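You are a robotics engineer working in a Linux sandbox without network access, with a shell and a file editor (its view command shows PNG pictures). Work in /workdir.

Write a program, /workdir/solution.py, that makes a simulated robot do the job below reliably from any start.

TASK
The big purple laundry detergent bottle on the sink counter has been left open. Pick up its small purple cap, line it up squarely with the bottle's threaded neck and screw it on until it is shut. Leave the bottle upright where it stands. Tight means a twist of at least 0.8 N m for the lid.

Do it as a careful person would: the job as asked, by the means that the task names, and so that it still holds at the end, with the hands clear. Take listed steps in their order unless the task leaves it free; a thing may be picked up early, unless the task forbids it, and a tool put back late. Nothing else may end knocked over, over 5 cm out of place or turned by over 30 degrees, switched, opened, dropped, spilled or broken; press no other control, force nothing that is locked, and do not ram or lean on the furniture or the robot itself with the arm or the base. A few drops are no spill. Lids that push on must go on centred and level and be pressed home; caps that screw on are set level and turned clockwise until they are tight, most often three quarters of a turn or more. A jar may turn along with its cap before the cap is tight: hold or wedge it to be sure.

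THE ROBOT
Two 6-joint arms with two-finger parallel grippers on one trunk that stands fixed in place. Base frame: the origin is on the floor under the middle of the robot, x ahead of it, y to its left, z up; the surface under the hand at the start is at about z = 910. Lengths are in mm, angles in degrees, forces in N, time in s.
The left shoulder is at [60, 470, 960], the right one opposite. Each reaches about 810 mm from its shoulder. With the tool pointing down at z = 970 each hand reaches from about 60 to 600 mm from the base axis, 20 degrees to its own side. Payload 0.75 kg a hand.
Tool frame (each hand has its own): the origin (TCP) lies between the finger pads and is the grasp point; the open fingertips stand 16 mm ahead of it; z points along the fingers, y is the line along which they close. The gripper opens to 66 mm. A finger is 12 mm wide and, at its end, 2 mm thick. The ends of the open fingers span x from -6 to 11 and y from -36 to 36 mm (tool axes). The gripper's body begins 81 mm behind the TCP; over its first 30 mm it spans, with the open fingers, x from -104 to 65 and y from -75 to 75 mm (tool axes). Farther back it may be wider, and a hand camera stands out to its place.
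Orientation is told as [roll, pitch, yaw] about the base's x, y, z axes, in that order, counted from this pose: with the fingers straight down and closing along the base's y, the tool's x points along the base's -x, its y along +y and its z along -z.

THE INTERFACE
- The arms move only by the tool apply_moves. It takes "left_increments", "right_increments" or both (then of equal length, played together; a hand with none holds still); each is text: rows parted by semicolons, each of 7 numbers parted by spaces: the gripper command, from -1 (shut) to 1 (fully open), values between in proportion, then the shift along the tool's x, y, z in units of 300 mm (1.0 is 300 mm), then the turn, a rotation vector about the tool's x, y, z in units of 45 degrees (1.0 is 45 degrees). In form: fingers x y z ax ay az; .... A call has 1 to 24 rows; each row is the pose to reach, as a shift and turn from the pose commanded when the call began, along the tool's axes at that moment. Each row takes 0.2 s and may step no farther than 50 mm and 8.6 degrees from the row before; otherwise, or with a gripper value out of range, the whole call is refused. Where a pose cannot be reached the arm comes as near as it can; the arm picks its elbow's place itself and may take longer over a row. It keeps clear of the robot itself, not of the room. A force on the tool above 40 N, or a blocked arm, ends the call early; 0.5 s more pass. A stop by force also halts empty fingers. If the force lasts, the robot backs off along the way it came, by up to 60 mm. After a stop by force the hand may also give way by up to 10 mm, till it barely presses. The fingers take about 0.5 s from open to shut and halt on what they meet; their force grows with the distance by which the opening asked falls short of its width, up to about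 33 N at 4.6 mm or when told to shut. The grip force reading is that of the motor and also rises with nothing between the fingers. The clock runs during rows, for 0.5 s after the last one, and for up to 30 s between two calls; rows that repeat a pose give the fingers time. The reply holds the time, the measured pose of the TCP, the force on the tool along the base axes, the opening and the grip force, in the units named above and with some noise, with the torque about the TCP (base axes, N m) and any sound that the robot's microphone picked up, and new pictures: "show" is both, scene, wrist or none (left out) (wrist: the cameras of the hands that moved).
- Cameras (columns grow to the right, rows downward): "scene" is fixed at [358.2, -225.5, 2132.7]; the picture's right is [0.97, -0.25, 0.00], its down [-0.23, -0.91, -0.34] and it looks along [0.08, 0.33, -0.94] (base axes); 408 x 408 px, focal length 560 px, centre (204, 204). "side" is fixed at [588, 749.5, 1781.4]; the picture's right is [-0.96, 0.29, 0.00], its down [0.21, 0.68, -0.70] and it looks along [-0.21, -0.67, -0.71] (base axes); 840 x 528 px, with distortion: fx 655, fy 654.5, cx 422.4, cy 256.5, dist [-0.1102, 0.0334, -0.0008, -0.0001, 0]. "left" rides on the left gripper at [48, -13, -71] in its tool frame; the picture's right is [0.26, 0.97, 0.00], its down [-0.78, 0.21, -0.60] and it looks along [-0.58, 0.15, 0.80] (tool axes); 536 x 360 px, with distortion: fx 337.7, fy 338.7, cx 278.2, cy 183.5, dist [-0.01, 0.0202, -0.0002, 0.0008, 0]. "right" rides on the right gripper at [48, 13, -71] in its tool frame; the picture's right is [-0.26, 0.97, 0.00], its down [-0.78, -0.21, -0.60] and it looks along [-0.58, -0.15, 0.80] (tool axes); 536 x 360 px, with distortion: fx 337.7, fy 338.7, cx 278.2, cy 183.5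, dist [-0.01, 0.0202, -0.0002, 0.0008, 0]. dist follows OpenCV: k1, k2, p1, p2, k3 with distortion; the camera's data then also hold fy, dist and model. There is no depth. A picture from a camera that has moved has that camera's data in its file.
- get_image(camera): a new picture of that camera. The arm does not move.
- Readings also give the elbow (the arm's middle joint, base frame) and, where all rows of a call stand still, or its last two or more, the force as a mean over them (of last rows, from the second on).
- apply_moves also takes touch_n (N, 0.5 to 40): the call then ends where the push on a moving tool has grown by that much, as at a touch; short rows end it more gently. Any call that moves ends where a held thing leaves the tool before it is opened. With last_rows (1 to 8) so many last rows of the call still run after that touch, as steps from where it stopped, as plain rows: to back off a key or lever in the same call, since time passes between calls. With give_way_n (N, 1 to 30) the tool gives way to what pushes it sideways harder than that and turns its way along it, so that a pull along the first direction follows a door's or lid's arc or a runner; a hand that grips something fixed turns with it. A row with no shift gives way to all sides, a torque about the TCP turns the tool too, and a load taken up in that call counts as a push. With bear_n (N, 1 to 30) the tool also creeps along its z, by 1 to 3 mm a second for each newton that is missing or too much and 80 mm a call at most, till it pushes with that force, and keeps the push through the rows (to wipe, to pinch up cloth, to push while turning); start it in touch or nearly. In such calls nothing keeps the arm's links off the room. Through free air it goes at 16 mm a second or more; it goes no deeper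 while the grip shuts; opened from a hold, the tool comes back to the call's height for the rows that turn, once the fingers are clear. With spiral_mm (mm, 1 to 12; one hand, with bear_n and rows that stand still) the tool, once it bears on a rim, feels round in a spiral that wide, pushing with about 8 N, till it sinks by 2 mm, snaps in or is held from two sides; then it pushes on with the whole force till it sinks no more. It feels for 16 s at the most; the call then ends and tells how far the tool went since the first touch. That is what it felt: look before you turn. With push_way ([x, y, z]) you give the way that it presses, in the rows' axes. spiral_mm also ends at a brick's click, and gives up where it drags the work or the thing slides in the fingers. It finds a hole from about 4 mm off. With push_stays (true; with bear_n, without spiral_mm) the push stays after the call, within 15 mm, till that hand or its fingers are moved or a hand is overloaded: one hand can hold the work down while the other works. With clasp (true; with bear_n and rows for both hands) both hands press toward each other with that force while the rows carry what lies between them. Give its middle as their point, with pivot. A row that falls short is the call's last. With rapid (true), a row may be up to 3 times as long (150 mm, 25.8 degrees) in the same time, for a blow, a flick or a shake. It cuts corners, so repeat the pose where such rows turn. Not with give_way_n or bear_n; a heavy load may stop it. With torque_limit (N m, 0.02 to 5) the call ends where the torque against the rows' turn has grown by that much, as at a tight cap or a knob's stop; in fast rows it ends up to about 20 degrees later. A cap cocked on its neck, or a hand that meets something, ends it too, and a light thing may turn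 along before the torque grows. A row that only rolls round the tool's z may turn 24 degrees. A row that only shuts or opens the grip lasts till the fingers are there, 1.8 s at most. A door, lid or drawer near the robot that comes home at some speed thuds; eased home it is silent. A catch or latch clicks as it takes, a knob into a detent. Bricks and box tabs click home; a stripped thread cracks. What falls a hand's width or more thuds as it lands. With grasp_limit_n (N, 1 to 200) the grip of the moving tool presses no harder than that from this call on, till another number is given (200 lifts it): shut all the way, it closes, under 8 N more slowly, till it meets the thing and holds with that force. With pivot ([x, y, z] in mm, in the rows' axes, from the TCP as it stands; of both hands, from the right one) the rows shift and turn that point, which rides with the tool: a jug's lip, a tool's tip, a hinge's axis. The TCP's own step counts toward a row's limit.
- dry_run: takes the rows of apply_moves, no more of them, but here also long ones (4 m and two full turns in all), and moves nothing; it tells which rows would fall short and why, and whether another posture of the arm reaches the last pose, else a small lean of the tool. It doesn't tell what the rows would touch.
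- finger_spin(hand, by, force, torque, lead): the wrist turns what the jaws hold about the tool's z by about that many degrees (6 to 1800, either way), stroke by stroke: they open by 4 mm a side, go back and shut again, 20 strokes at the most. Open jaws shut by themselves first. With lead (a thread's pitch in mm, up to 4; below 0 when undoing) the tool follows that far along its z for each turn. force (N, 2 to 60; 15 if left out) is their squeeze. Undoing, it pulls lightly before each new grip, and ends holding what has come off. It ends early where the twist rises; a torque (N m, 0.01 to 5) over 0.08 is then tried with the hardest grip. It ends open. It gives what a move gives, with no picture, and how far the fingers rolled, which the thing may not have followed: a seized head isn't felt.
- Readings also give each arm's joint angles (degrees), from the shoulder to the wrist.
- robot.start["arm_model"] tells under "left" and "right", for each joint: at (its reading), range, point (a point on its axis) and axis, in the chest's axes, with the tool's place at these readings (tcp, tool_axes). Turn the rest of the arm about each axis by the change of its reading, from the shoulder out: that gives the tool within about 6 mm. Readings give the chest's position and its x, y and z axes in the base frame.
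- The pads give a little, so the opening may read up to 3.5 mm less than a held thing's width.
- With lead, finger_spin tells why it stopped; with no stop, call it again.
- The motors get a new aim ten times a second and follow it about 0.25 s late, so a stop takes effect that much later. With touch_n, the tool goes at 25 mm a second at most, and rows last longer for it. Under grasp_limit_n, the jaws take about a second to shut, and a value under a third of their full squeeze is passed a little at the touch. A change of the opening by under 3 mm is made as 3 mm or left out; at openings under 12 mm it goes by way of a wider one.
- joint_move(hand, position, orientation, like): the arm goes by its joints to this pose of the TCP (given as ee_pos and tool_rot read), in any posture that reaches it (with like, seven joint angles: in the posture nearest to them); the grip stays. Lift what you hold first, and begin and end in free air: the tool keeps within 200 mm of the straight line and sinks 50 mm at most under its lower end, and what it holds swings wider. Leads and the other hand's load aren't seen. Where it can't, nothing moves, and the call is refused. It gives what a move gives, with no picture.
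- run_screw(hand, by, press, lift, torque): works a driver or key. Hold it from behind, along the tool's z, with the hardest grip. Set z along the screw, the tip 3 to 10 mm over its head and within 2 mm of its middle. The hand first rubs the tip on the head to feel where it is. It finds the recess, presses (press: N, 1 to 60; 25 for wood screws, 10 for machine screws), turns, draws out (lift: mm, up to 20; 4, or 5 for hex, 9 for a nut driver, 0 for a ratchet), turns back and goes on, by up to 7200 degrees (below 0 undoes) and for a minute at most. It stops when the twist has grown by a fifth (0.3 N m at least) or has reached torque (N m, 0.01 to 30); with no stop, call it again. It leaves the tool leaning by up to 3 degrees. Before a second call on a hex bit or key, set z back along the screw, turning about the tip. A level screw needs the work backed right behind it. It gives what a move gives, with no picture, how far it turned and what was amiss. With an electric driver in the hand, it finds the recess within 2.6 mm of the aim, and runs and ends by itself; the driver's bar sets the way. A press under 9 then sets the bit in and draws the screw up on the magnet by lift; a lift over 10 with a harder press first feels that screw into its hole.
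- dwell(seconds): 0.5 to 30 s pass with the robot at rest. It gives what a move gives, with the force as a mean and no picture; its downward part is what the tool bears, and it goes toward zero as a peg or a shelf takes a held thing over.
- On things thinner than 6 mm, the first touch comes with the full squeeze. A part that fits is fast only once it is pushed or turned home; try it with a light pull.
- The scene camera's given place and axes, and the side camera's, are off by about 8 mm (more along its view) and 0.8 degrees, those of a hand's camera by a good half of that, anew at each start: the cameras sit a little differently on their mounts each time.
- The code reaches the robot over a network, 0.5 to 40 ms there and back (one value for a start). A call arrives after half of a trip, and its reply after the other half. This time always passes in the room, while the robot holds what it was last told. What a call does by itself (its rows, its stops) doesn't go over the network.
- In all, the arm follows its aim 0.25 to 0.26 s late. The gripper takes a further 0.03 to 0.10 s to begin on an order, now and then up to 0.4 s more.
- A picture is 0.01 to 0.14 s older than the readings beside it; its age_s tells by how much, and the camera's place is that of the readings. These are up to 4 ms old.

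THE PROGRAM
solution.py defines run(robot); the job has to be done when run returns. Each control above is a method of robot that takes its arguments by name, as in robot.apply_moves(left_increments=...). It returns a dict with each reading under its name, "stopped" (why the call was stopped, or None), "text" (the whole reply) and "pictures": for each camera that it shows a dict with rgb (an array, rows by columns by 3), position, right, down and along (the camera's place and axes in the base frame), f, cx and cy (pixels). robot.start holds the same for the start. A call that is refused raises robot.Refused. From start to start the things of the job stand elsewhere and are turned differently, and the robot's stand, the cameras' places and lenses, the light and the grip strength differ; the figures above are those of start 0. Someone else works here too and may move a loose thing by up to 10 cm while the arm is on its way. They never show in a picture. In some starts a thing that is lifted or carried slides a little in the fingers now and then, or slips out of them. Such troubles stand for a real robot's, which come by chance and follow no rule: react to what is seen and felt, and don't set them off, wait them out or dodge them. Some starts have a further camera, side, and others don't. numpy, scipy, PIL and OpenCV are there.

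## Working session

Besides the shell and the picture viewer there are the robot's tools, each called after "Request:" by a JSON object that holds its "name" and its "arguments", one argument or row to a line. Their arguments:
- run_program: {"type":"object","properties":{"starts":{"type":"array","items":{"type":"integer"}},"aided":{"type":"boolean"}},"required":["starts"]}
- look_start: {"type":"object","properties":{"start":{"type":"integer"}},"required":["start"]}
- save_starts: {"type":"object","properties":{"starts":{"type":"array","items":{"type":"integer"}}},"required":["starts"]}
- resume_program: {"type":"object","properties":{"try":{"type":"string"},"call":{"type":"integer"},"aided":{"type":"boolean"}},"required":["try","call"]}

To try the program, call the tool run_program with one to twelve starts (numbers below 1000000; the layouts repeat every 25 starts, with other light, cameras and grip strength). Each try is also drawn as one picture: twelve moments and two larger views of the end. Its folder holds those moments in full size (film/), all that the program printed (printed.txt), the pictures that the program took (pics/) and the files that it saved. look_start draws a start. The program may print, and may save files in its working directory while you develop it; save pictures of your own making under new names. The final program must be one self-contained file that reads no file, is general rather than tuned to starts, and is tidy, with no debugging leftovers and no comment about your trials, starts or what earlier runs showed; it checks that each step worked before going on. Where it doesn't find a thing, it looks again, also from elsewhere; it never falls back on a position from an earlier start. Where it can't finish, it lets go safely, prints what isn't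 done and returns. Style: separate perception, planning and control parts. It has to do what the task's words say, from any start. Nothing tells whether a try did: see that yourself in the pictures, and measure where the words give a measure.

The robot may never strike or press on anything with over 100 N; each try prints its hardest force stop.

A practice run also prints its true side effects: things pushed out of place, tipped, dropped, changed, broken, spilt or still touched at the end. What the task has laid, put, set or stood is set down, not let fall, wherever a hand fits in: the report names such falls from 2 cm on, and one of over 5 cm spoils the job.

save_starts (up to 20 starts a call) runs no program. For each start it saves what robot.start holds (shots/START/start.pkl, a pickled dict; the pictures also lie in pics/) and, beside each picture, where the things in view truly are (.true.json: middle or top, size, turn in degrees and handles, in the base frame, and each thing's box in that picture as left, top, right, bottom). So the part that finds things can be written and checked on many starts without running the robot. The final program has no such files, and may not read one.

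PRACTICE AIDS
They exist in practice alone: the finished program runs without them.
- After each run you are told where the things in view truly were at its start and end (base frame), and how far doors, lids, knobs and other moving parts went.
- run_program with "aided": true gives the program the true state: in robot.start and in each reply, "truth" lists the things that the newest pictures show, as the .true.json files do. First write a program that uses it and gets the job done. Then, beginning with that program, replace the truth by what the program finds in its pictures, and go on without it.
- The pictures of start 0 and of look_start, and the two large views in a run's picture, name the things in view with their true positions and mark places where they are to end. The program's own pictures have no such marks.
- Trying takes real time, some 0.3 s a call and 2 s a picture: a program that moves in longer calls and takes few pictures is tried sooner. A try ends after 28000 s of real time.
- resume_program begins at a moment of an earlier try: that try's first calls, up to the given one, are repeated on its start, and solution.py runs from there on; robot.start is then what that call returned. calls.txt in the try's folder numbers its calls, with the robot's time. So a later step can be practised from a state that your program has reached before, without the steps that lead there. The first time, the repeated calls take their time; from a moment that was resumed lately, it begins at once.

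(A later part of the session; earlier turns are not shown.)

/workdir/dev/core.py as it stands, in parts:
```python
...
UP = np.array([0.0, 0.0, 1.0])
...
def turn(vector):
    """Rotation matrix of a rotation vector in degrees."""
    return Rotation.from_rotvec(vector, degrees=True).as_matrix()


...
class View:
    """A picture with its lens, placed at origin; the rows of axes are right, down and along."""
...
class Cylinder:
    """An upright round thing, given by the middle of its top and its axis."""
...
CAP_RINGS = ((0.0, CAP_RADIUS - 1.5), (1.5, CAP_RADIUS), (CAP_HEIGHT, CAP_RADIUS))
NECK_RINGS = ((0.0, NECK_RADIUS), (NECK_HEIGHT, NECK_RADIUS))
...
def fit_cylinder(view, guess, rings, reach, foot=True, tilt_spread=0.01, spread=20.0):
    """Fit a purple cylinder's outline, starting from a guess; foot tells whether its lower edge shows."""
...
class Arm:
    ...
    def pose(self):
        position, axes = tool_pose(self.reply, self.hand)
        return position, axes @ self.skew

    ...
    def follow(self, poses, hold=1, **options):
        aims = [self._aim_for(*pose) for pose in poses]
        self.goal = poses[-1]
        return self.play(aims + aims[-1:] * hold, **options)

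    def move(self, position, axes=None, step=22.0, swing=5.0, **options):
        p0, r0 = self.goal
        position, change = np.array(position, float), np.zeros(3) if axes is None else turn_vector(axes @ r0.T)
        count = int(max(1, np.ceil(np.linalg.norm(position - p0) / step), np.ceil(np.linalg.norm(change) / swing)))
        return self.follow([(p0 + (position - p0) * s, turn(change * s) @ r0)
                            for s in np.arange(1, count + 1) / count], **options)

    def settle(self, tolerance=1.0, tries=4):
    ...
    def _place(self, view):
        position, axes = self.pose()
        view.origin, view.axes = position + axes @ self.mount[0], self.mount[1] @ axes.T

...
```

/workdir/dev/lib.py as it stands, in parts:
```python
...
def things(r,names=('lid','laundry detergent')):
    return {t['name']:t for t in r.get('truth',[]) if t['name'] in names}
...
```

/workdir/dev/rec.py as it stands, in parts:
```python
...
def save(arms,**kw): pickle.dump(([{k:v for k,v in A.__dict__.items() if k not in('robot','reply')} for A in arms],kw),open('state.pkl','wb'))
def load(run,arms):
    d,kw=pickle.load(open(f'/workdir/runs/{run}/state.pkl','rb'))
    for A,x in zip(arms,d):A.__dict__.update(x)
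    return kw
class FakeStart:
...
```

```bash
cd /workdir && cat solution.py && cat dev/rec.py dev/o.sh dev/ls.py
```

```text
import sys,os
sys.path.insert(0,'/workdir/dev')
from core import *
import rec,lib,pickle
def fit(v,g,rings,r=30,**k): return fit_cylinder(v,fit_cylinder(v,g,rings,r,**k),rings,8,**k)
@rec.wrap
def run(robot):
    L=Arm(robot,'left');R=Arm(robot,'right')
    N=lambda:len(robot.log)-1
    T={t['name']:t for t in robot.start['truth']}
    b=np.array(T['laundry detergent']['centre']); n=np.array([b[0],b[1],1169.])
    c=np.array(T['dinner plate']['centre'])+[60,200,30]
    for A,y,yaw in((L,400,-15),(R,-400,15)):
        A.move([400,y,1230],slant(yaw,35));print('cal',A.calibrate());A.look()
    hl=heading_of(n-L.links.shoulder);dip=25
    neck=Cylinder(n)
    for back,up,d in((150,20,35),(75,20,dip),(45,15,dip)):
        L.move(neck.top-direction(hl)*back+UP*up,slant(hl,d));L.settle();v=L.look()
        neck=fit(v,neck,NECK_RINGS,foot=False);print(N(),'neck',neck.top,neck.seen,L.doubt)
    L.move(neck.top-direction(hl)*200+UP*70)
    h=heading_of(c-R.links.shoulder);u=direction(h);cap=Cylinder(c)
    for back,up,d in((100,100,65),(45,25,50),(15,8,50)):
        R.move(cap.top-u*back+UP*up,slant(h,d));R.settle();v=R.look()
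        cap=fit(v,cap,CAP_RINGS);print(N(),'cap',cap.top,cap.seen,R.doubt)
    R.move(cap.top-UP*5,slant(h,50),step=5);R.settle();v=R.look();cap=fit_cylinder(v,cap,CAP_RINGS,15);print(N(),'cap',cap.top-R.pose()[0],cap.seen)
    R.set_grip(-1)
    R.move(R.goal[0]+UP*60,step=10)
    H=np.array([380.,-40,1200]);hr=heading_of(H-R.links.shoulder);hh=heading_of(H-L.links.shoulder)
    R.move(H-[0,60,0],slant(hr,50));R.look();R.move(H,slant(hr,50));R.settle();v=R.look()
    cap=fit(v,Cylinder(R.pose()[0]+UP*5),CAP_RINGS,20,tilt_spread=5);print(N(),'held',cap.top-R.pose()[0],cap.axis*57.3,cap.seen,R.doubt)
    u=direction(hh)
    for back in(110,55,20):
        L.move(cap.top-UP*26-u*back,slant(hh,dip));L.settle();v=L.look()
        cap=fit(v,cap,CAP_RINGS,tilt_spread=3);print(N(),'capL',cap.top,cap.axis*57.3,cap.seen,L.doubt)
    L.move(cap.top-UP*26,slant(hh,dip),step=5);L.settle();v=L.look();cap=fit_cylinder(v,cap,CAP_RINGS,15,tilt_spread=3);print(N(),'capL',cap.top-L.pose()[0],cap.axis*57.3,cap.seen)
    robot.get_image(camera='side');print(N(),'side')
    L.set_grip(-1);R.set_grip(1)
    R.move(R.goal[0]-R.goal[1][:,2]*30,step=8);R.move(R.goal[0]-direction(hr)*100)
    v=L.look();cap=fit(v,Cylinder(L.pose()[0]+UP*26),CAP_RINGS,20,tilt_spread=5);print(N(),'held',cap.top-L.pose()[0],cap.axis*57.3,cap.seen,L.doubt)
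    L.move(neck.top-direction(hl)*80+UP*60,slant(hl,dip));L.look();L.move(neck.top+UP*50,slant(hl,dip));L.settle()
    v=L.look();cap=fit(v,Cylinder(L.pose()[0]+UP*26),CAP_RINGS,20,tilt_spread=5);off=cap.top-L.pose()[0];print(N(),'held',off,cap.axis*57.3,cap.seen,L.doubt)
    hn=heading_of(n-R.links.shoulder)
    R.move(R.links.shoulder*[1,1,0]+direction(hn)*min(650,np.linalg.norm((n-R.links.shoulder)[:2])-130)+UP*1195,slant(hn,28));v=R.look()
    nr=fit(v,Cylinder(n),NECK_RINGS,foot=False);cr=fit(v,Cylinder(nr.top+UP*76),CAP_RINGS,15,tilt_spread=5);print(N(),'R sees',nr.top,nr.seen,turn(-UP*hn)@(cr.top-nr.top),cr.axis*57.3,cr.seen)
    rec.save((L,R),neck=neck,off=off,hl=hl,hn=hn,dip=dip,n=n);print(N(),'end',L.pose()[0]+off-neck.top)
"""dev-only recorder around the robot"""
import pickle,sys,numpy as np,traceback,lib
np.set_printoptions(precision=1,suppress=True,linewidth=220)
class Rec:
    def __init__(s,robot): s.r=robot;s.start=robot.start;s.Refused=robot.Refused;s.log=[robot.start];s.last={}
    def __getattr__(s,n):
        def f(**kw):
            r=getattr(s.r,n)(**kw);r['call']=(n,kw);s.log.append(r)
            hs=[h for h in('left','right') if h+'_increments' in kw or kw.get('hand')==h] if n!='dry_run' else []
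            for h in hs:
                R=lib.rpy2R(r[h+'_tool_rot']);o=' '.join(f'{k}={v}' for k,v in kw.items() if 'incre' not in k and k!='hand')
                print('#%d t%.0f %s n%d p%s ypr%s F%s T%s g%.1f/%.0f q%s %s %s'%(len(s.log)-1,r['t'],h[0],kw.get(h+'_increments','').count(';')+1,r[h+'_ee_pos'],lib.ypr(R),np.round(r[h+'_force']).astype(int),r[h+'_torque'],r[h+'_finger_gap'],r[h+'_grip_force'],np.round(r[h+'_joint angles']).astype(int)[[0,1,3,4,5,6]],o,'STOP '+r['stopped'] if r['stopped'] else ''))
            ex=[l for l in r['text'].split('\n') if l and not l.startswith(('t:','left_','right_','chest','left joints','right joints','taken','stops so far','stopped in'))]
            ex=[l for l in ex if 'stops so far' not in l]
            if ex: print('   TXT',' | '.join(ex)[:400])
            if r.get('pictures') and 'truth' in r:
                cur={k:(t['centre'],t['yaw'],t['tilt']) for k,t in lib.things(r).items()}
                if cur!=s.last: print('   TRUE',' '.join(f'{k[:3]} {[int(a) for a in v[0]]} y{v[1]:.0f} t{v[2]}' for k,v in sorted(cur.items())))
                s.last=cur
            return r
        return f
def wrap(fn):
    def run(robot):
        so=sys.stdout;sys.stdout=open('out.txt','w');R=Rec(robot)
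        try: fn(R)
        except Exception: traceback.print_exc(file=sys.stdout);traceback.print_exc(file=so,limit=-2)
        sys.stdout.flush();sys.stdout=so;pickle.dump(R.log,open('log.pkl','wb'))
    return run

def save(arms,**kw): pickle.dump(([{k:v for k,v in A.__dict__.items() if k not in('robot','reply')} for A in arms],kw),open('state.pkl','wb'))
def load(run,arms):
    d,kw=pickle.load(open(f'/workdir/runs/{run}/state.pkl','rb'))
    for A,x in zip(arms,d):A.__dict__.update(x)
    return kw
class FakeStart:
    def __init__(s,run): s.start=pickle.load(open(f'/workdir/runs/{run}/log.pkl','rb'))[0]
#!/bin/bash
# o.sh [run] : notes only + stops
d=${1:-$(ls -d /workdir/runs/* | tail -1)}; echo $d
grep -E "^[^#]|STOP" $d/out.txt | sed 's/ q\[[^]]*\]//; s/show=wrist/S/' | cut -c1-190
import sys,cv2,numpy as np,pickle
# usage: ls.py log.pkl cols scale idx[:cam] ...   -> dev/m0.png
log=pickle.load(open(sys.argv[1],'rb'));cols,sc=int(sys.argv[2]),float(sys.argv[3]);ims=[]
sel=sys.argv[4:] or [str(i) for i,r in enumerate(log) if r.get('pictures') and i]
for a in sel:
    k,_,cam=a.partition(':')
    for c,p in log[int(k)]['pictures'].items():
        if cam and c!=cam: continue
        im=p['rgb'][:,:,::-1]
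        if c in('left','right'): im=im[::-1,::-1]
        s=sc*360/im.shape[0]
        im=cv2.resize(np.ascontiguousarray(im),None,fx=s,fy=s,interpolation=cv2.INTER_AREA if s<1 else cv2.INTER_CUBIC)
        cv2.putText(im,f'{k} {c}',(4,16),0,0.5,(0,255,255),1);ims.append(im)
H=max(i.shape[0] for i in ims);W=max(i.shape[1] for i in ims)
ims=[cv2.copyMakeBorder(i,0,H-i.shape[0],0,W-i.shape[1],0) for i in ims]
while len(ims)%cols:ims.append(np.zeros_like(ims[0]))
cv2.imwrite('dev/m0.png',np.vstack([np.hstack(ims[r:r+cols]) for r in range(0,len(ims),cols)]))
```

```bash
cd /workdir && sed -n '/^#5[0-9] /,$p' runs/008_start0/out.txt | cut -c1-210 | tail -80; python dev/ls.py runs/008_start0/log.pkl 3 1 57 63 69 75 81 82 87
```

```text
#50 t60 r n14 p[381.7, -99.5, 1199.8] ypr[54.5 48.9 -2.3] F[ 3  4 -3] T[0.17, -0.25, -0.05] g55.5/33 q[48  3 69  3 67 -8]  
#51 t61 r n1 p[381.6, -99.5, 1200.1] ypr[54.5 48.9 -2.3] F[ 3  5 -3] T[0.15, -0.24, -0.08] g55.5/33 q[48  3 69  3 67 -8] show=wrist 
   TRUE lau [541, 192, 1051] y-33 t0 lid [381, -104, 1173] y105 t3
#52 t63 r n4 p[380.2, -40.3, 1199.0] ypr[54.4 49.2 -2.3] F[-10 -15 -14] T[0.33, -0.15, 0.05] g55.5/33 q[54 13 55 -1 71 -2]  
#53 t64 r n2 p[378.9, -40.0, 1202.5] ypr[54.4 49.  -2.3] F[ 2  0 -4] T[0.08, -0.02, 0.05] g55.5/33 q[54 13 54 -2 72 -1]  
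#54 t64 r n2 p[378.9, -39.9, 1203.7] ypr[54.4 48.8 -2.3] F[ -3  -4 -10] T[0.06, -0.02, -0.01] g55.5/33 q[54 13 54 -2 72 -1]  
#55 t65 r n2 p[379.4, -39.2, 1204.2] ypr[54.4 48.5 -2.3] F[ 9 13 11] T[-0.34, 0.19, -0.07] g55.5/33 q[54 13 54 -2 71 -1]  
#56 t66 r n2 p[380.7, -38.3, 1196.7] ypr[54.5 48.9 -2.3] F[11 16 12] T[-0.33, 0.17, -0.07] g55.5/33 q[54 13 55 -2 70 -2]  
#57 t67 r n1 p[380.7, -38.4, 1196.7] ypr[54.5 48.9 -2.3] F[10 16 13] T[-0.34, 0.18, -0.05] g55.5/33 q[54 13 55 -2 70 -2] show=wrist 
   TRUE lau [541, 192, 1051] y-33 t0 lid [380, -44, 1169] y105 t3
57 held [ 0.9 -1.3  5.9] [ 1.1 -0.  57.3] 0.24166666666666667 0.12311227162907737
#58 t70 l n13 p[324.1, 55.6, 1169.0] ypr[-57.8  28.   -0.3] F[-6  9 -4] T[0.41, 0.31, 0.0] g66.0/0 q[57 -8 99  2 28 -1]  
#59 t71 l n2 p[324.0, 54.2, 1175.4] ypr[-57.9  27.5  -0. ] F[-5 12 -9] T[-0.41, -0.2, -0.03] g66.0/0 q[57 -8 98  1 28 -1]  
#60 t72 l n2 p[324.0, 52.7, 1176.3] ypr[-57.9  27.5  -0.1] F[-5 11 -8] T[-0.38, -0.13, -0.04] g66.0/0 q[58 -8 98  1 28 -1]  
#61 t73 l n2 p[322.3, 52.1, 1178.1] ypr[-57.9  27.6  -0.1] F[ 2  1 -6] T[-0.18, -0.03, -0.01] g66.0/0 q[58 -8 97  0 29  0]  
#62 t74 l n2 p[322.0, 51.9, 1178.4] ypr[-57.9  27.6  -0.2] F[-1 -2 -6] T[-0.11, -0.17, 0.01] g66.0/0 q[58 -8 97  0 29  0]  
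#63 t74 l n1 p[321.9, 51.7, 1178.6] ypr[-57.9  27.5  -0.2] F[ 0  0 -5] T[-0.1, -0.12, 0.0] g66.0/0 q[58 -8 97  0 29  0] show=wrist 
   TRUE lau [541, 192, 1051] y-33 t0 lid [380, -44, 1170] y105 t3
63 capL [ 392.3  -44.7 1202.8] [-0.5 -4.  57.2] 0.21666666666666667 0.24101558381350768
#64 t76 l n4 p[362.0, -0.3, 1176.2] ypr[-58.2  27.6  -0.1] F[-9 12 -8] T[-0.32, -0.3, 0.01] g66.0/0 q[57  4 83  2 30 -2]  
#65 t77 l n2 p[362.5, -0.3, 1178.5] ypr[-58.1  27.5   0.1] F[-1  2 -8] T[-0.39, -0.16, 0.01] g66.0/0 q[57  4 82  2 31 -2]  
#66 t78 l n2 p[362.4, -0.3, 1178.8] ypr[-58.2  27.5   0.1] F[ 1 -4 -3] T[-0.21, -0.2, 0.04] g66.0/0 q[57  4 82  2 31 -3]  
#67 t79 l n2 p[362.9, 0.9, 1175.9] ypr[-58.2  27.8   0.1] F[ 10 -15   7] T[0.46, 0.21, 0.0] g66.0/0 q[57  4 83  3 31 -3]  
#68 t80 l n2 p[362.9, 1.0, 1175.8] ypr[-58.2  27.8   0.1] F[  9 -16   6] T[0.44, 0.22, -0.01] g66.0/0 q[57  4 83  3 31 -3]  
#69 t80 l n1 p[362.9, 1.1, 1175.9] ypr[-58.2  27.8   0.1] F[  8 -14   6] T[0.42, 0.23, -0.04] g66.0/0 q[57  4 83  3 31 -3] show=wrist 
   TRUE lau [541, 192, 1051] y-33 t0 lid [380, -45, 1170] y105 t3
69 capL [ 389.9  -42.9 1202. ] [-0.8 -4.3 57.1] 0.20833333333333334 0.23025859706076093
#70 t82 l n3 p[379.6, -25.3, 1171.3] ypr[-58.5  27.6   0.5] F[-12  17 -10] T[-0.47, -0.43, -0.13] g66.0/0 q[57 10 76  3 32 -4]  
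#71 t82 l n2 p[380.0, -25.9, 1172.5] ypr[-58.6  27.9   0.6] F[-12  19 -12] T[-0.55, -0.35, -0.18] g66.0/0 q[57 11 75  2 32 -4]  
#72 t83 l n2 p[379.6, -25.5, 1172.6] ypr[-58.8  28.3   0.4] F[ 0 -1 -6] T[-0.13, -0.27, -0.07] g66.0/0 q[57 11 75  3 33 -4]  
#73 t84 l n2 p[378.8, -25.0, 1174.5] ypr[-58.9  28.4   0.5] F[ -6   6 -13] T[-0.33, -0.56, 0.07] g66.0/0 q[57 11 74  3 34 -4]  
#74 t85 l n2 p[377.8, -25.5, 1176.9] ypr[-58.9  28.4   0.6] F[ -8   9 -15] T[-0.4, -0.52, 0.01] g66.0/0 q[57 11 74  3 34 -4]  
#75 t86 l n1 p[377.8, -25.5, 1177.2] ypr[-59.   28.3   0.6] F[ -7   8 -14] T[-0.45, -0.52, -0.01] g66.0/0 q[57 11 74  3 34 -4] show=wrist 
   TRUE lau [541, 192, 1051] y-33 t0 lid [384, -49, 1176] y104 t4
75 capL [ 392.1  -44.6 1191.2] [-3.1 -3.2 57.1] 0.5833333333333334 0.22112806121305112
#76 t88 l n7 p[391.3, -42.0, 1171.2] ypr[-59.   27.8   1.1] F[-16  22  -4] T[0.26, -0.28, -0.17] g66.0/0 q[57 15 69  3 34 -4]  
#77 t89 l n2 p[392.6, -43.3, 1171.1] ypr[-58.9  27.5   1. ] F[-11  16   0] T[0.3, -0.27, -0.15] g66.0/0 q[56 15 69  3 33 -5]  
#78 t90 l n2 p[394.3, -45.1, 1168.8] ypr[-58.8  27.2   1. ] F[-7 14  2] T[0.29, -0.26, -0.15] g66.0/0 q[56 16 69  3 32 -4]  
#79 t91 l n2 p[394.8, -45.3, 1167.9] ypr[-58.8  27.2   0.9] F[ 2 -4  0] T[-0.44, -0.7, -0.17] g66.0/0 q[56 16 70  3 32 -4]  
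#80 t92 l n2 p[393.1, -44.3, 1167.3] ypr[-58.6  27.2   0.8] F[ 8 -9  8] T[0.22, 0.01, -0.12] g66.0/0 q[57 15 70  3 32 -4]  
#81 t92 l n1 p[392.9, -44.3, 1167.1] ypr[-58.6  27.2   0.8] F[ 7 -8  6] T[0.2, -0.06, -0.13] g66.0/0 q[57 15 70  3 32 -4] show=wrist 
   TRUE lau [541, 192, 1051] y-33 t0 lid [394, -60, 1176] y103 t4
81 capL [  9.6 -10.3  23.8] [-3.9 -1.7 57.1] 0.45
82 side
#83 t94 l n1 p[394.5, -43.1, 1166.0] ypr[-59.   27.1   1.8] F[ 6 -9  8] T[0.58, -0.48, 0.16] g56.8/33 q[56 15 70  3 32 -5]  
#84 t95 r n1 p[396.4, -56.9, 1204.7] ypr[52.2 48.1 -3.9] F[14 -2  9] T[-0.35, 0.48, 0.52] g64.5/0 q[52 12 56 -3 70 -2]  
#85 t96 r n5 p[380.5, -59.8, 1214.4] ypr[53.  49.  -2.6] F[ 6 -2 -8] T[0.27, -0.18, 0.04] g65.5/0 q[53 11 55 -2 73 -2]  
#86 t98 r n6 p[312.1, -134.2, 1218.8] ypr[54.6 48.4 -2.2] F[ 8 11  9] T[0.16, -0.07, 0.0] g66.0/0 q[ 54 -10  80  -1  68  -2]  
#87 t98 l n1 p[390.0, -45.7, 1165.5] ypr[-58.7  27.1  -0.1] F[ 1 -3 -1] T[0.19, 0.23, -0.08] g56.8/33 q[57 15 71  3 31 -4] show=wrist 
   TRUE lau [541, 192, 1051] y-33 t0 lid [389, -63, 1176] y102 t2
87 held [  8.5 -10.5  26.8] [ 0.7  2.4 57.2] 0.7666666666666667 0.24318938894510214
#88 t102 l n15 p[475.6, 233.7, 1214.8] ypr[-30.5  27.1  -0.3] F[12 -8  5] T[-0.13, -0.4, 0.04] g56.8/32 q[ 29 -11  93   3  35  -3]  
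#89 t103 l n1 p[475.6, 234.2, 1214.7] ypr[-30.5  27.2  -0.3] F[12 -8  5] T[-0.15, -0.45, 0.02] g56.8/32 q[ 29 -11  93   3  35  -3] show=wrist 
   TRUE lau [541, 192, 1051] y-33 t0 lid [481, 223, 1227] y130 t2
#90 t104 l n5 p[544.6, 196.0, 1203.9] ypr[-30.4  27.4  -0.5] F[-13   8 -10] T[-0.27, -0.33, -0.01] g56.8/33 q[29  4 78  3 35 -2]  
#91 t105 l n2 p[544.6, 196.5, 1204.0] ypr[-30.3  27.5  -0.2] F[11 -5  2] T[-0.08, -0.08, -0.05] g56.8/32 q[29  4 78  2 36 -2]  
#92 t106 l n2 p[544.2, 196.5, 1203.7] ypr[-30.4  27.7  -0.3] F[ 4 -3 -5] T[-0.17, -0.41, 0.05] g56.8/33 q[29  4 78  2 36 -2]  
#93 t107 l n2 p[544.6, 198.2, 1204.5] ypr[-30.4  27.7  -0.3] F[ 6 -5 -5] T[-0.14, -0.42, 0.02] g56.8/33 q[29  4 78  3 36 -3]  
#94 t108 l n2 p[544.5, 198.8, 1205.1] ypr[-30.4  27.9  -0.3] F[ 2 -2 -7] T[-0.23, -0.35, 0.02] g56.8/33 q[29  4 77  3 36 -3]  
#95 t109 l n1 p[544.4, 198.8, 1205.6] ypr[-30.4  27.8  -0.3] F[ 3 -1 -8] T[-0.26, -0.37, 0.02] g56.8/33 q[29  4 77  3 36 -3] show=wrist 
   TRUE lau [541, 192, 1051] y-33 t0 lid [549, 187, 1218] y131 t2
95 held [13.8 -5.7 26.6] [ 1.4  1.7 57.3] 0.825 0.2308764169535545
#96 t112 r n12 p[447.0, 55.1, 1184.1] ypr[54.4 28.1 -2.2] F[-12 -18  -9] T[-0.28, 0.29, 0.04] g66.0/0 q[54 26 49 -1 43 -2]  
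#97 t112 r n1 p[447.0, 55.2, 1184.2] ypr[54.4 28.  -2.2] F[-11 -18  -8] T[-0.29, 0.27, 0.03] g66.0/0 q[54 26 49 -1 43 -2] show=wrist 
   TRUE lau [541, 192, 1051] y-33 t0 lid [549, 187, 1220] y131 t2
97 R sees [ 533.1  189.2 1169.5] 0.9916666666666667 [ 19.1 -10.5  78.5] [ 0.9  3.3 57.2] 0.7333333333333333
97 end [13.6 -5.8 75.3]
```

View /workdir/dev/m0.png

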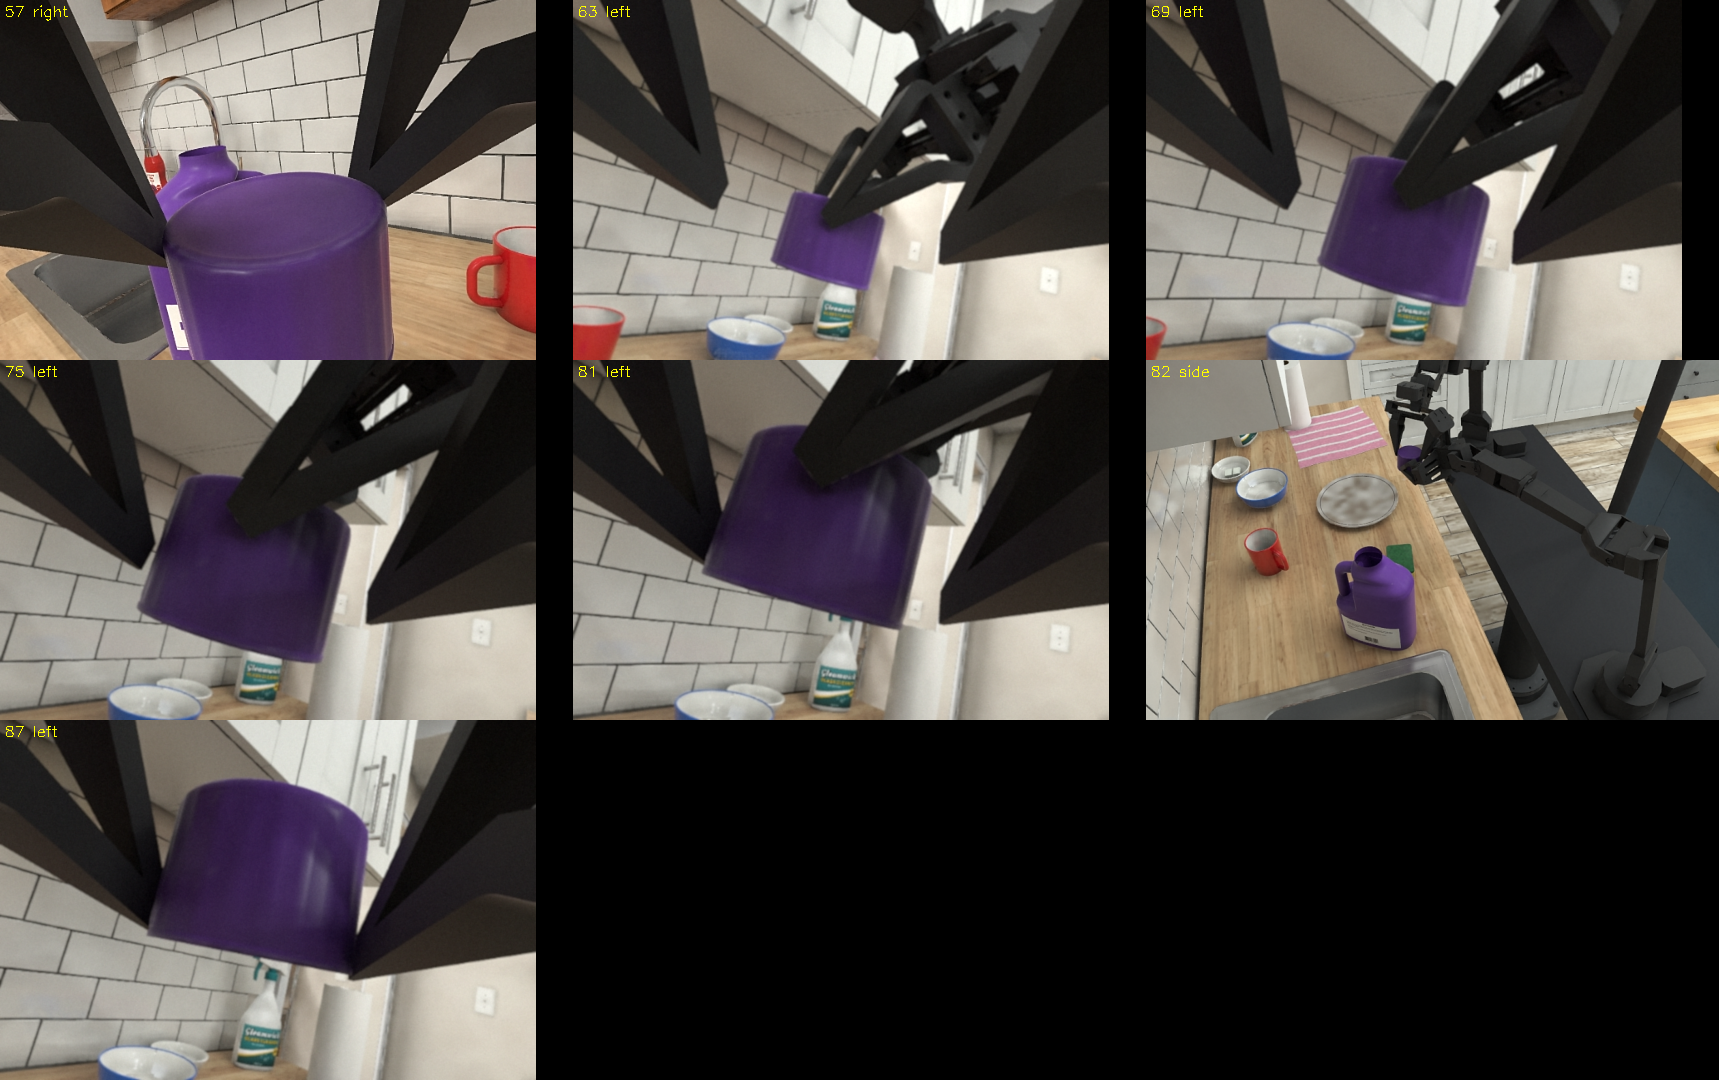

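```bash
cd /workdir && cat dev/lib.py | head -60; python - <<'E'
import pickle
log=pickle.load(open('runs/008_start0/log.pkl','rb'))
for t in log[97]['truth']: print(t)
print(log[97]['text'])
print(log[97].keys())
E
tail -3 runs/008_start0/calls.txt | cut -c1-200; python dev/ls.py runs/008_start0/log.pkl 2 1.3 95 97
```

```text
import numpy as np, pickle, json
from scipy.spatial.transform import Rotation as Rot
R0=np.diag([-1.,1,-1])
def rpy2R(r): return Rot.from_euler('xyz',r,degrees=True).as_matrix()@R0
def R2rpy(R): return Rot.from_matrix(R@R0).as_euler('xyz',degrees=True)
def slant(yaw,alpha,roll=0):
    return Rot.from_euler('z',yaw,degrees=True).as_matrix()@Rot.from_euler('y',-(90-alpha),degrees=True).as_matrix()@R0@Rot.from_euler('z',roll,degrees=True).as_matrix()
def ypr(R):
    z=R[:,2]; yaw=np.degrees(np.arctan2(-R[0,1],R[1,1])); al=np.degrees(np.arcsin(-z[2])); ro=np.degrees(np.arcsin(R[2,1]))
    return np.round([yaw,al,ro],1)
class Arm:
    def __init__(s,rb,hand,log):
        s.rb=rb;s.h=hand;s.log=log; s.last=rb.start
        s.p=np.array(rb.start[hand+'_ee_pos']);s.R=rpy2R(rb.start[hand+'_tool_rot']);s.g=1.
    def meas(s,r=None):
        r=r or s.last
        return np.array(r[s.h+'_ee_pos']),rpy2R(r[s.h+'_tool_rot'])
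    def send(s,poses,tag='',**kw):
        rows=[]
        for p,R,g in poses:
            d=s.R.T@(p-s.p)/300; w=Rot.from_matrix(s.R.T@R).as_rotvec(degrees=True)/45
            rows.append(' '.join('%.5f'%v for v in [g,*d,*w]))
        r=s.rb.apply_moves(**{s.h+'_increments':'; '.join(rows)},**kw)
        s.p,s.R,s.g=poses[-1]; s.note(r,tag)
        return r
    def note(s,r,tag=''):
        s.last=r; s.log.append(r); p,R=s.meas(); h=s.h
        print('#%d %s t=%.1f %s p=%s ypr=%s e=%s er=%s F=%s T=%s gap=%.1f gf=%.1f q=%s stop=%s'%(len(s.log),tag,r['t'],h[0],p,ypr(R),np.round(p-s.p,1),np.round(Rot.from_matrix(R@s.R.T).as_rotvec(degrees=True),1),r[h+'_force'],r[h+'_torque'],r[h+'_finger_gap'],r[h+'_grip_force'],np.round(r[h+'_joint angles']).astype(int)[[0,1,3,4,5,6]],r['stopped']))
    def go(s,p,R=None,g=None,step=30,dstep=6,hold=1,tag='',**kw):
        p=np.array(p,float);R=s.R if R is None else R;g=s.g if g is None else g
        w=Rot.from_matrix(s.R.T@R).as_rotvec()
        n=int(max(1,np.ceil(np.linalg.norm(p-s.p)/step),np.ceil(np.degrees(np.linalg.norm(w))/dstep)))
        poses=[(s.p+(p-s.p)*k/n,s.R@Rot.from_rotvec(w*k/n).as_matrix(),g) for k in range(1,n+1)]+[(p,R,g)]*hold
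        while poses:
            k2=dict(kw)
            if len(poses)>24:k2.pop('show',None)
            r=s.send(poses[:24],tag,**k2);poses=poses[24:]
            if r['stopped']:break
        return r
def things(r,names=('lid','laundry detergent')):
    return {t['name']:t for t in r.get('truth',[]) if t['name'] in names}
def pt(r):
    for k,t in things(r).items(): print('    ',k,t['centre'],'yaw',t['yaw'],'tilt',t['tilt'],t['foot_top_z'],{a:b for a,b in t.items() if a not in('name','centre','yaw','tilt','foot_top_z','size','box','handles')})

class Kin:
    IDX=[0,1,3,4,5,6]
    def __init__(s,start,h):
        m=start['arm_model'][h];I=s.IDX;o=np.array(start['chest position'])
        s.at=np.array(m['at'])[I];s.pt=np.array(m['point'])[I]+o;s.ax=np.array(m['axis'])[I];s.ax/=np.linalg.norm(s.ax,axis=1)[:,None]
        s.tcp=np.array(m['tcp'])+o;s.R=Rot.from_matrix(np.array(m['tool_axes']).T).as_matrix();s.rng=np.array(m['range'])[I]
    def fk(s,q,jac=False):
        R=np.eye(3);t=np.zeros(3);A=[];P=[]
        for a,p,d in zip(s.ax,s.pt,np.radians(q-s.at)):
            A.append(R@a);P.append(R@p+t);Ri=Rot.from_rotvec(a*d).as_matrix();t=t+R@(p-Ri@p);R=R@Ri
        x=R@s.tcp+t
        if not jac:return x,R@s.R
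        A=np.array(A);return x,R@s.R,np.vstack([np.cross(A,x-np.array(P)).T*np.pi/180,A.T])
    def ik(s,p,R,q):
        q=np.array(q,float)
        for i in range(30):
{'name': 'laundry detergent', 'centre': [541.0, 192.0, 1051.0], 'size': [165.0, 92.0, 283.0], 'yaw': -33.0, 'tilt': 0, 'foot_top_z': [910.0, 1193.0], 'handles': [[597.0, 155.0, 1073.0]]}
{'name': 'lid', 'centre': [549.0, 187.0, 1220.0], 'size': [58.0, 58.0, 40.0], 'yaw': 131.0, 'tilt': 2, 'foot_top_z': [1198.0, 1241.0]}
{'name': 'sponge', 'centre': [450.0, 20.0, 926.0], 'corners': [[413.0, -19.0, 939.0], [472.0, -29.0, 913.0], [487.0, 59.0, 913.0], [428.0, 69.0, 927.0]], 'top_z': 942.0}
{'name': 'dinner plate', 'centre': [510.0, -250.0, 920.0], 'size': [240.0, 240.0, 20.0], 'yaw': 90.0, 'tilt': 0, 'foot_top_z': [910.0, 930.0]}
{'name': 'mug', 'centre': [758.0, -66.0, 958.0], 'size': [119.0, 80.0, 95.0], 'yaw': 130.0, 'tilt': 0, 'foot_top_z': [910.0, 1005.0], 'handles': [[724.0, -26.0, 964.0]]}
{'name': 'tap spout', 'centre': [789.0, 545.0, 1182.0], 'handles': [[677.0, 545.0, 1146.0]], 'moves': 'turns', 'axis': [0.0, 0.0, 1.0], 'pivot': [867.0, 545.0, 1002.0], 'now': 0.0, 'shut_open': [0.0, 60.0]}
{'name': 'candles drawer', 'centre': [846.0, 315.0, 1500.0], 'handles': [[781.0, 315.0, 1498.0]], 'moves': 'slides', 'axis': [-1.0, 0.0, 0.0], 'now': 0.0, 'shut_open': [0.0, 95.0]}
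t: 112.5
left_ee_pos: [544.1, 199.1, 1208.0]
left_tool_rot: [-0.7, -62.4, -29.8]
left_force: [3.9, -2.5, -4.8]
left_mean force: [4.38, -2.48, -5.16]
left_torque: [-0.14, -0.25, 0.01]
left_finger_gap: 56.5
left_grip_force: 32.8
left_joint angles: [28.6, 4.2, 0.0, 77.1, 3.0, 36.5, -3.0]
left_elbow: [131.0, 430.9, 1255.0]
right_ee_pos: [447.0, 55.2, 1184.2]
right_tool_rot: [-4.6, -61.9, 58.5]
right_force: [-10.9, -17.5, -8.1]
right_mean force: [-11.99, -17.97, -8.83]
right_torque: [-0.29, 0.27, 0.03]
right_finger_gap: 66.0
right_grip_force: 0.0
right_joint angles: [53.7, 26.2, 0.0, 49.3, -0.6, 42.6, -1.8]
right_elbow: [170.1, -319.9, 1203.0]
right joints allow a turn about the tool's z of: [170.0, -170.0]
chest position: [-0.0, 0.1, 960.1]
chest axes: [[1.0, 0.0, 0.0], [0.0, 1.0, 0.0], [0.0, 0.0, 1.0]]
dict_keys(['stopped', 'text', 't', 'left_ee_pos', 'left_tool_rot', 'left_force', 'left_mean force', 'left_torque', 'left_finger_gap', 'left_grip_force', 'left_joint angles', 'left_elbow', 'right_ee_pos', 'right_tool_rot', 'right_force', 'right_mean force', 'right_torque', 'right_finger_gap', 'right_grip_force', 'right_joint angles', 'right_elbow', "right joints allow a turn about the tool's z of", 'chest position', 'chest axes', 'truth', 'pictures', 'call'])
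95 108.8 s apply_moves
96 111.8 s apply_moves
97 112.5 s apply_moves
```

View /workdir/dev/m0.png

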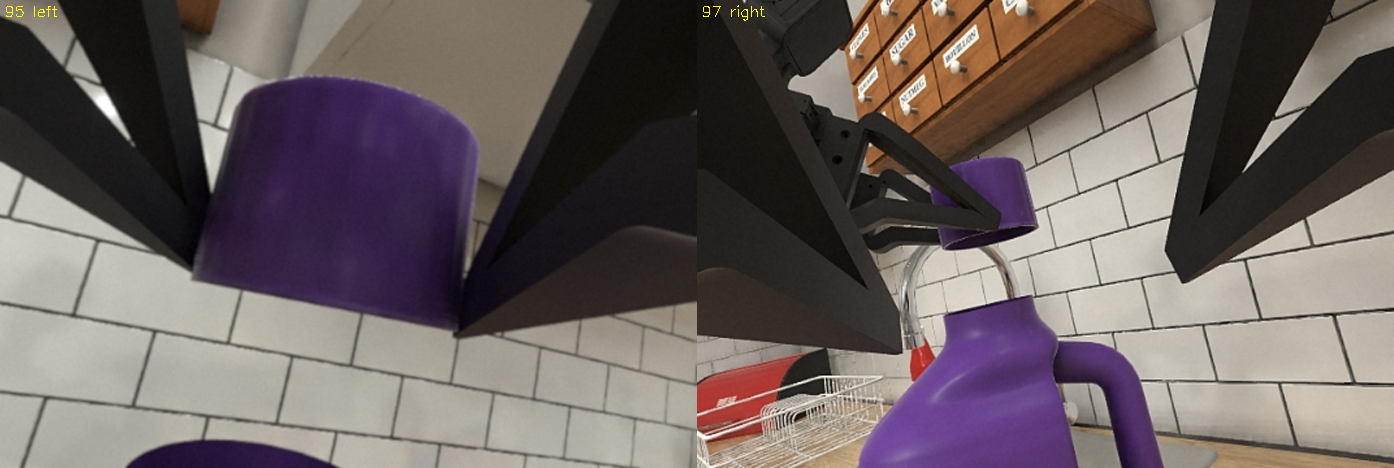

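```bash
cd /workdir && cp solution.py dev/exp_handover1.py && cat > solution.py <<'E'
import sys,os
sys.path.insert(0,'/workdir/dev')
from core import *
import rec,lib,pickle
def fit(v,g,rings,r=30,**k): return fit_cylinder(v,fit_cylinder(v,g,rings,r,**k),rings,8,**k)
@rec.wrap
def run(robot):
    F=rec.FakeStart('008_start0');L=Arm(F,'left');R=Arm(F,'right');S=rec.load('008_start0',(L,R))
    for A in(L,R):A.robot=robot;A.reply=robot.start
    N=lambda:len(robot.log)-1
    def tr():
        r=robot.get_image(camera='right');T=lib.things(r)
        c=np.array(T['lid']['centre'])-np.array(T['laundry detergent']['centre'])*[1,1,0]
        v=View(r['pictures']['right']);R._place(v)
        nr=fit(v,Cylinder([533,189,1169.5]),NECK_RINGS,15,foot=False);cr=fit(v,Cylinder(nr.top+c*[1,1,0]+UP*(c[2]+20-1169)),CAP_RINGS,10,tilt_spread=5,spread=5)
        print(N(),'cap',c,'yaw',T['lid']['yaw'],'R sees',turn(-UP*S['hn'])@(cr.top-nr.top),cr.axis[:2]*57.3,round(nr.seen,2),round(cr.seen,2));return c
    c=tr()
    L.move(L.goal[0]-c*[1,1,0]+UP*5);L.settle();c=tr()
    L.move(L.goal[0]-c*[1,1,0]-UP*(c[2]-1218));L.settle();c=tr()
    for k in range(8):
        L.move(L.goal[0]-UP*5,step=2.5);c=tr()
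    rec.save((L,R),**S)
E
```

```text
(no output)
```

Request:
{"name": "resume_program", "arguments": {
  "try": "008_start0",
  "call": 97,
  "aided": true
}}

```text
start 0: the program ran to its end; ended at 130 s after 27 calls; force stops 0; side effects: detergent/cap is still touched; picture: runs/009_start0/film.png
truly, at the start (base frame, mm): laundry detergent middle [541.0, 192.0, 1051.0], turned -33.0 degrees; dish cloth middle [530.0, -640.0, 911.0], its own corners [[709.0, -767.0, 911.0], [660.0, -471.0, 911.0], [359.0, -515.0, 911.0], [411.0, -814.0, 911.0]], 100% lying open; dinner plate middle [510.0, -250.0, 920.0], turned 90.0 degrees
truly, at the end (base frame, mm): laundry detergent middle [541.0, 192.0, 1051.0], turned -33.0 degrees; lid middle [540.0, 192.0, 1182.0], turned 130.0 degrees; sponge middle [450.0, 20.0, 926.0]; dinner plate middle [510.0, -250.0, 920.0], turned 90.0 degrees; mug middle [758.0, -66.0, 958.0], turned 130.0 degrees; tap spout middle [789.0, 545.0, 1182.0], turned to 0.0 degrees (shut 0.0, open 60.0)
truly, parts that move: tap spout turns from 0 (shut) to 60 (open) degrees: 0 at the start, 0 to 0 on the way, 0 at the end; candles drawer slides from 0 (shut) to 95 (open) mm: 0 at the start, 0 to 0 on the way, 0 at the end
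```

```bash
cd /workdir && d=$(ls -d runs/* | tail -1); echo $d; cut -c1-170 $d/out.txt
```

```text
runs/009_start0
   TRUE lau [541, 192, 1051] y-33 t0 lid [549, 187, 1220] y131 t2
1 cap [   8.   -5. 1220.] yaw 131.0 R sees [ 19.1 -10.5  78.5] [1.  3.2] 0.99 0.73
#2 t114 l n2 p[537.4, 203.5, 1215.4] ypr[-30.4  27.   -0.3] F[ 15 -10   6] T[-0.18, -0.38, 0.06] g56.5/33 q[28  3 78  3 37 -3]  
#3 t114 l n2 p[536.1, 204.1, 1213.0] ypr[-30.4  27.3  -0.3] F[16 -8  8] T[0.04, 0.17, -0.03] g56.5/33 q[28  2 78  3 37 -3]  
#4 t115 l n2 p[535.9, 204.4, 1210.8] ypr[-30.5  27.6  -0.3] F[ 16 -10   8] T[0.3, 0.41, -0.04] g56.5/32 q[28  2 79  3 36 -3]  
#5 t116 l n2 p[535.8, 204.5, 1211.0] ypr[-30.4  27.6  -0.3] F[10 -6  3] T[0.22, 0.17, 0.05] g56.5/33 q[28  2 79  3 36 -3]  
#6 t117 l n2 p[536.0, 204.5, 1211.9] ypr[-30.4  27.4  -0.3] F[ 0  0 -8] T[-0.2, -0.23, 0.0] g56.5/33 q[28  2 79  3 36 -3]  
   TRUE lau [541, 192, 1051] y-33 t0 lid [541, 193, 1224] y131 t2
7 cap [   0.    1. 1224.] yaw 131.0 R sees [ 9.2  0.9 80.8] [-0.1  1.1] 0.99 0.65
#8 t118 l n2 p[536.3, 204.3, 1211.1] ypr[-30.4  27.1  -0.2] F[12 -5  8] T[0.19, 0.51, -0.06] g56.5/32 q[28  2 79  3 36 -3]  
#9 t119 l n2 p[537.0, 203.8, 1207.9] ypr[-30.4  27.   -0.2] F[13 -5  9] T[0.25, 0.49, -0.05] g56.5/33 q[28  2 80  3 35 -3]  
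#10 t120 l n2 p[537.0, 203.8, 1205.9] ypr[-30.4  27.   -0.2] F[12 -6  9] T[0.23, 0.44, -0.05] g56.5/33 q[28  2 80  3 35 -3]  
   TRUE lau [541, 192, 1051] y-33 t0 lid [542, 192, 1218] y131 t2
11 cap [   1.    0. 1218.] yaw 131.0 R sees [18.7 -1.4 76.7] [0.4 3.4] 0.98 0.72
#12 t121 l n3 p[537.2, 203.7, 1201.7] ypr[-30.3  26.8  -0.1] F[15 -6  9] T[0.24, 0.42, -0.02] g56.5/32 q[29  2 81  3 33 -3]  
   TRUE lau [541, 192, 1051] y-33 t0 lid [542, 192, 1214] y131 t2
13 cap [   1.    0. 1214.] yaw 131.0 R sees [14.7 -1.1 71.8] [0.  2.8] 1.0 0.68
#14 t122 l n3 p[537.2, 203.7, 1201.6] ypr[-30.3  26.3   0.1] F[14 -6 10] T[0.3, 0.44, -0.06] g56.5/32 q[29  2 82  3 33 -3]  
15 cap [   1.    0. 1214.] yaw 131.0 R sees [12.8 -0.6 71.6] [-0.6  2.5] 1.0 0.66
#16 t124 l n3 p[536.3, 204.0, 1201.5] ypr[-30.3  25.5   0.2] F[14 -8 12] T[0.44, 0.31, -0.03] g56.5/32 q[29  1 83  3 31 -3]  
   TRUE lau [541, 192, 1051] y-33 t0 lid [541, 192, 1214] y130 t2
17 cap [   0.    0. 1214.] yaw 130.0 R sees [17.5 -0.3 72.5] [-0.2  3.5] 1.0 0.73
#18 t125 l n3 p[535.2, 203.9, 1191.5] ypr[-30.4  26.5   0. ] F[ 8 -4  7] T[0.35, 0.36, -0.03] g56.5/33 q[29  1 84  3 31 -3]  
   TRUE lau [541, 192, 1051] y-33 t0 lid [540, 192, 1204] y130 t2
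19 cap [  -1.    0. 1204.] yaw 130.0 R sees [11.1  0.9 61. ] [0.3 1.9] 1.0 0.68
#20 t126 l n3 p[535.2, 204.3, 1184.7] ypr[-30.4  26.7  -0. ] F[10 -5  6] T[0.29, 0.42, -0.04] g56.5/32 q[29  1 86  3 30 -4]  
   TRUE lau [541, 192, 1051] y-33 t0 lid [540, 192, 1197] y130 t2
21 cap [  -1.    0. 1197.] yaw 130.0 R sees [12.8  0.7 54.3] [0.8 2.3] 0.98 0.73
#22 t127 l n3 p[535.2, 204.1, 1180.0] ypr[-30.4  26.7  -0.2] F[ 8 -6  8] T[0.32, 0.4, -0.01] g56.5/32 q[29  1 87  3 29 -4]  
   TRUE lau [541, 192, 1051] y-33 t0 lid [540, 192, 1192] y130 t2
23 cap [  -1.    0. 1192.] yaw 130.0 R sees [13.3  0.4 49.4] [0.9 2.5] 0.97 0.73
#24 t128 l n3 p[535.3, 204.1, 1173.8] ypr[-30.3  26.7  -0.2] F[ 9 -6  7] T[0.31, 0.37, -0.02] g56.5/32 q[29  1 88  4 28 -4]  
   TRUE lau [541, 192, 1051] y-33 t0 lid [540, 192, 1186] y130 t2
25 cap [  -1.    0. 1186.] yaw 130.0 R sees [12.8  0.3 43.3] [0.9 2.3] 0.91 0.72
#26 t130 l n3 p[535.1, 204.1, 1169.9] ypr[-30.3  26.7  -0.2] F[ 9 -3  6] T[0.18, 0.45, -0.03] g56.5/33 q[29  1 88  4 27 -4]  
   TRUE lau [541, 192, 1051] y-33 t0 lid [540, 192, 1182] y130 t2
27 cap [  -1.    0. 1182.] yaw 130.0 R sees [12.8  0.5 39.8] [0.7 3. ] 0.26 0.52
```

```bash
cd /workdir && tail -2 runs/009_start0/calls.txt; cat > solution.py <<'E'
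import sys,os
sys.path.insert(0,'/workdir/dev')
from core import *
import rec,lib,pickle
@rec.wrap
def run(robot):
    F=rec.FakeStart('008_start0');L=Arm(F,'left');R=Arm(F,'right');S=rec.load('009_start0',(L,R))
    for A in(L,R):A.robot=robot;A.reply=robot.start
    N=lambda:len(robot.log)-1
    def tr():
        r=robot.get_image(camera='right')
    for k in range(4):
        L.move(L.goal[0]-UP*4,step=2);tr()
    off=S['off']*[1,1,0]
    c=L.pose()[0]+off
    def swing(a,dz=0,**k):
        nonlocal c
        p,r=L.goal;n=int(np.ceil(abs(a)/3))
        ok=L.follow([(c+turn(UP*a*s)@(p-c)-UP*dz*s,turn(UP*a*s)@r) for s in np.arange(1,n+1)/n],**k);tr();return ok
    for k in range(4): swing(-10,0.3)
    rec.save((L,R),c=c,**S)
E
```

```text
123 129.6 s apply_moves
124 129.6 s get_image
```

Request:
{"name": "resume_program", "arguments": {
  "try": "009_start0",
  "call": 124,
  "aided": true
}}

```text
start 0: the program ran to its end; ended at 140 s after 16 calls; force stops 0; side effects: detergent/cap is still touched; picture: runs/010_start0/film.png
truly, at the start (base frame, mm): laundry detergent middle [541.0, 192.0, 1051.0], turned -33.0 degrees; dish cloth middle [530.0, -640.0, 911.0], its own corners [[709.0, -767.0, 911.0], [660.0, -471.0, 911.0], [359.0, -515.0, 911.0], [411.0, -814.0, 911.0]], 100% lying open; dinner plate middle [510.0, -250.0, 920.0], turned 90.0 degrees
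truly, at the end (base frame, mm): laundry detergent middle [540.0, 191.0, 1051.0], turned -34.0 degrees; lid middle [540.0, 191.0, 1179.0], turned 93.0 degrees; sponge middle [450.0, 20.0, 926.0]; dinner plate middle [510.0, -250.0, 920.0], turned 90.0 degrees; mug middle [758.0, -66.0, 958.0], turned 130.0 degrees; tap spout middle [789.0, 545.0, 1182.0], turned to 0.0 degrees (shut 0.0, open 60.0)
truly, parts that move: tap spout turns from 0 (shut) to 60 (open) degrees: 0 at the start, 0 to 0 on the way, 0 at the end; candles drawer slides from 0 (shut) to 95 (open) mm: 0 at the start, 0 to 0 on the way, 0 at the end
```

```bash
cd /workdir && d=$(ls -d runs/* | tail -1); echo $d; cut -c1-170 $d/out.txt
```

```text
runs/010_start0
#1 t131 l n3 p[535.7, 204.4, 1167.5] ypr[-30.6  26.5   0.5] F[ 7 -4  7] T[0.46, 0.37, -0.02] g56.8/32 q[29  1 89  4 26 -5]  
   TRUE lau [540, 192, 1052] y-33 t0 lid [541, 192, 1180] y130 t0
#3 t132 l n3 p[535.7, 203.7, 1167.2] ypr[-30.7  26.1   0.6] F[ 7 -6 10] T[0.54, 0.28, 0.04] g56.2/32 q[29  1 90  4 26 -5]  
   TRUE lau [540, 191, 1051] y-33 t0 lid [540, 191, 1179] y130 t0
#5 t133 l n3 p[535.7, 203.8, 1167.1] ypr[-30.7  25.5   0.5] F[ 9 -6 11] T[0.5, 0.32, -0.06] g56.2/32 q[29  1 90  4 25 -5]  
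#7 t134 l n3 p[535.7, 204.0, 1167.0] ypr[-30.6  25.    0.5] F[10 -5 13] T[0.31, 0.33, -0.1] g56.2/32 q[29  1 91  4 24 -5]  
#9 t136 l n5 p[534.7, 202.0, 1169.5] ypr[-40.3  24.2   0.1] F[-8 -3  7] T[-0.14, -0.81, 0.37] g56.2/32 q[ 24   2  90  33  28 -37]  
   TRUE lau [540, 191, 1051] y-33 t0 lid [540, 191, 1179] y122 t0
#11 t137 l n5 p[534.6, 202.1, 1172.8] ypr[-50.5  24.1   0.1] F[-8 -4 10] T[-0.12, -0.63, 0.47] g56.2/32 q[ 20   4  86  49  38 -56]  
   TRUE lau [540, 191, 1051] y-34 t0 lid [540, 191, 1179] y112 t0
#13 t139 l n5 p[535.2, 203.2, 1175.0] ypr[-60.2  23.7   0.4] F[-9 -4 11] T[0.04, -0.31, 0.58] g56.2/32 q[ 16   8  81  57  50 -67]  
   TRUE lau [540, 191, 1051] y-34 t0 lid [540, 191, 1179] y103 t0
#15 t140 l n5 p[536.4, 204.9, 1176.2] ypr[-70.1  24.1   0.7] F[-10  -3  11] T[-0.06, -0.36, 0.55] g56.5/32 q[ 13  13  74  60  62 -72]  
   TRUE lau [540, 191, 1051] y-34 t0 lid [540, 191, 1179] y93 t0
```

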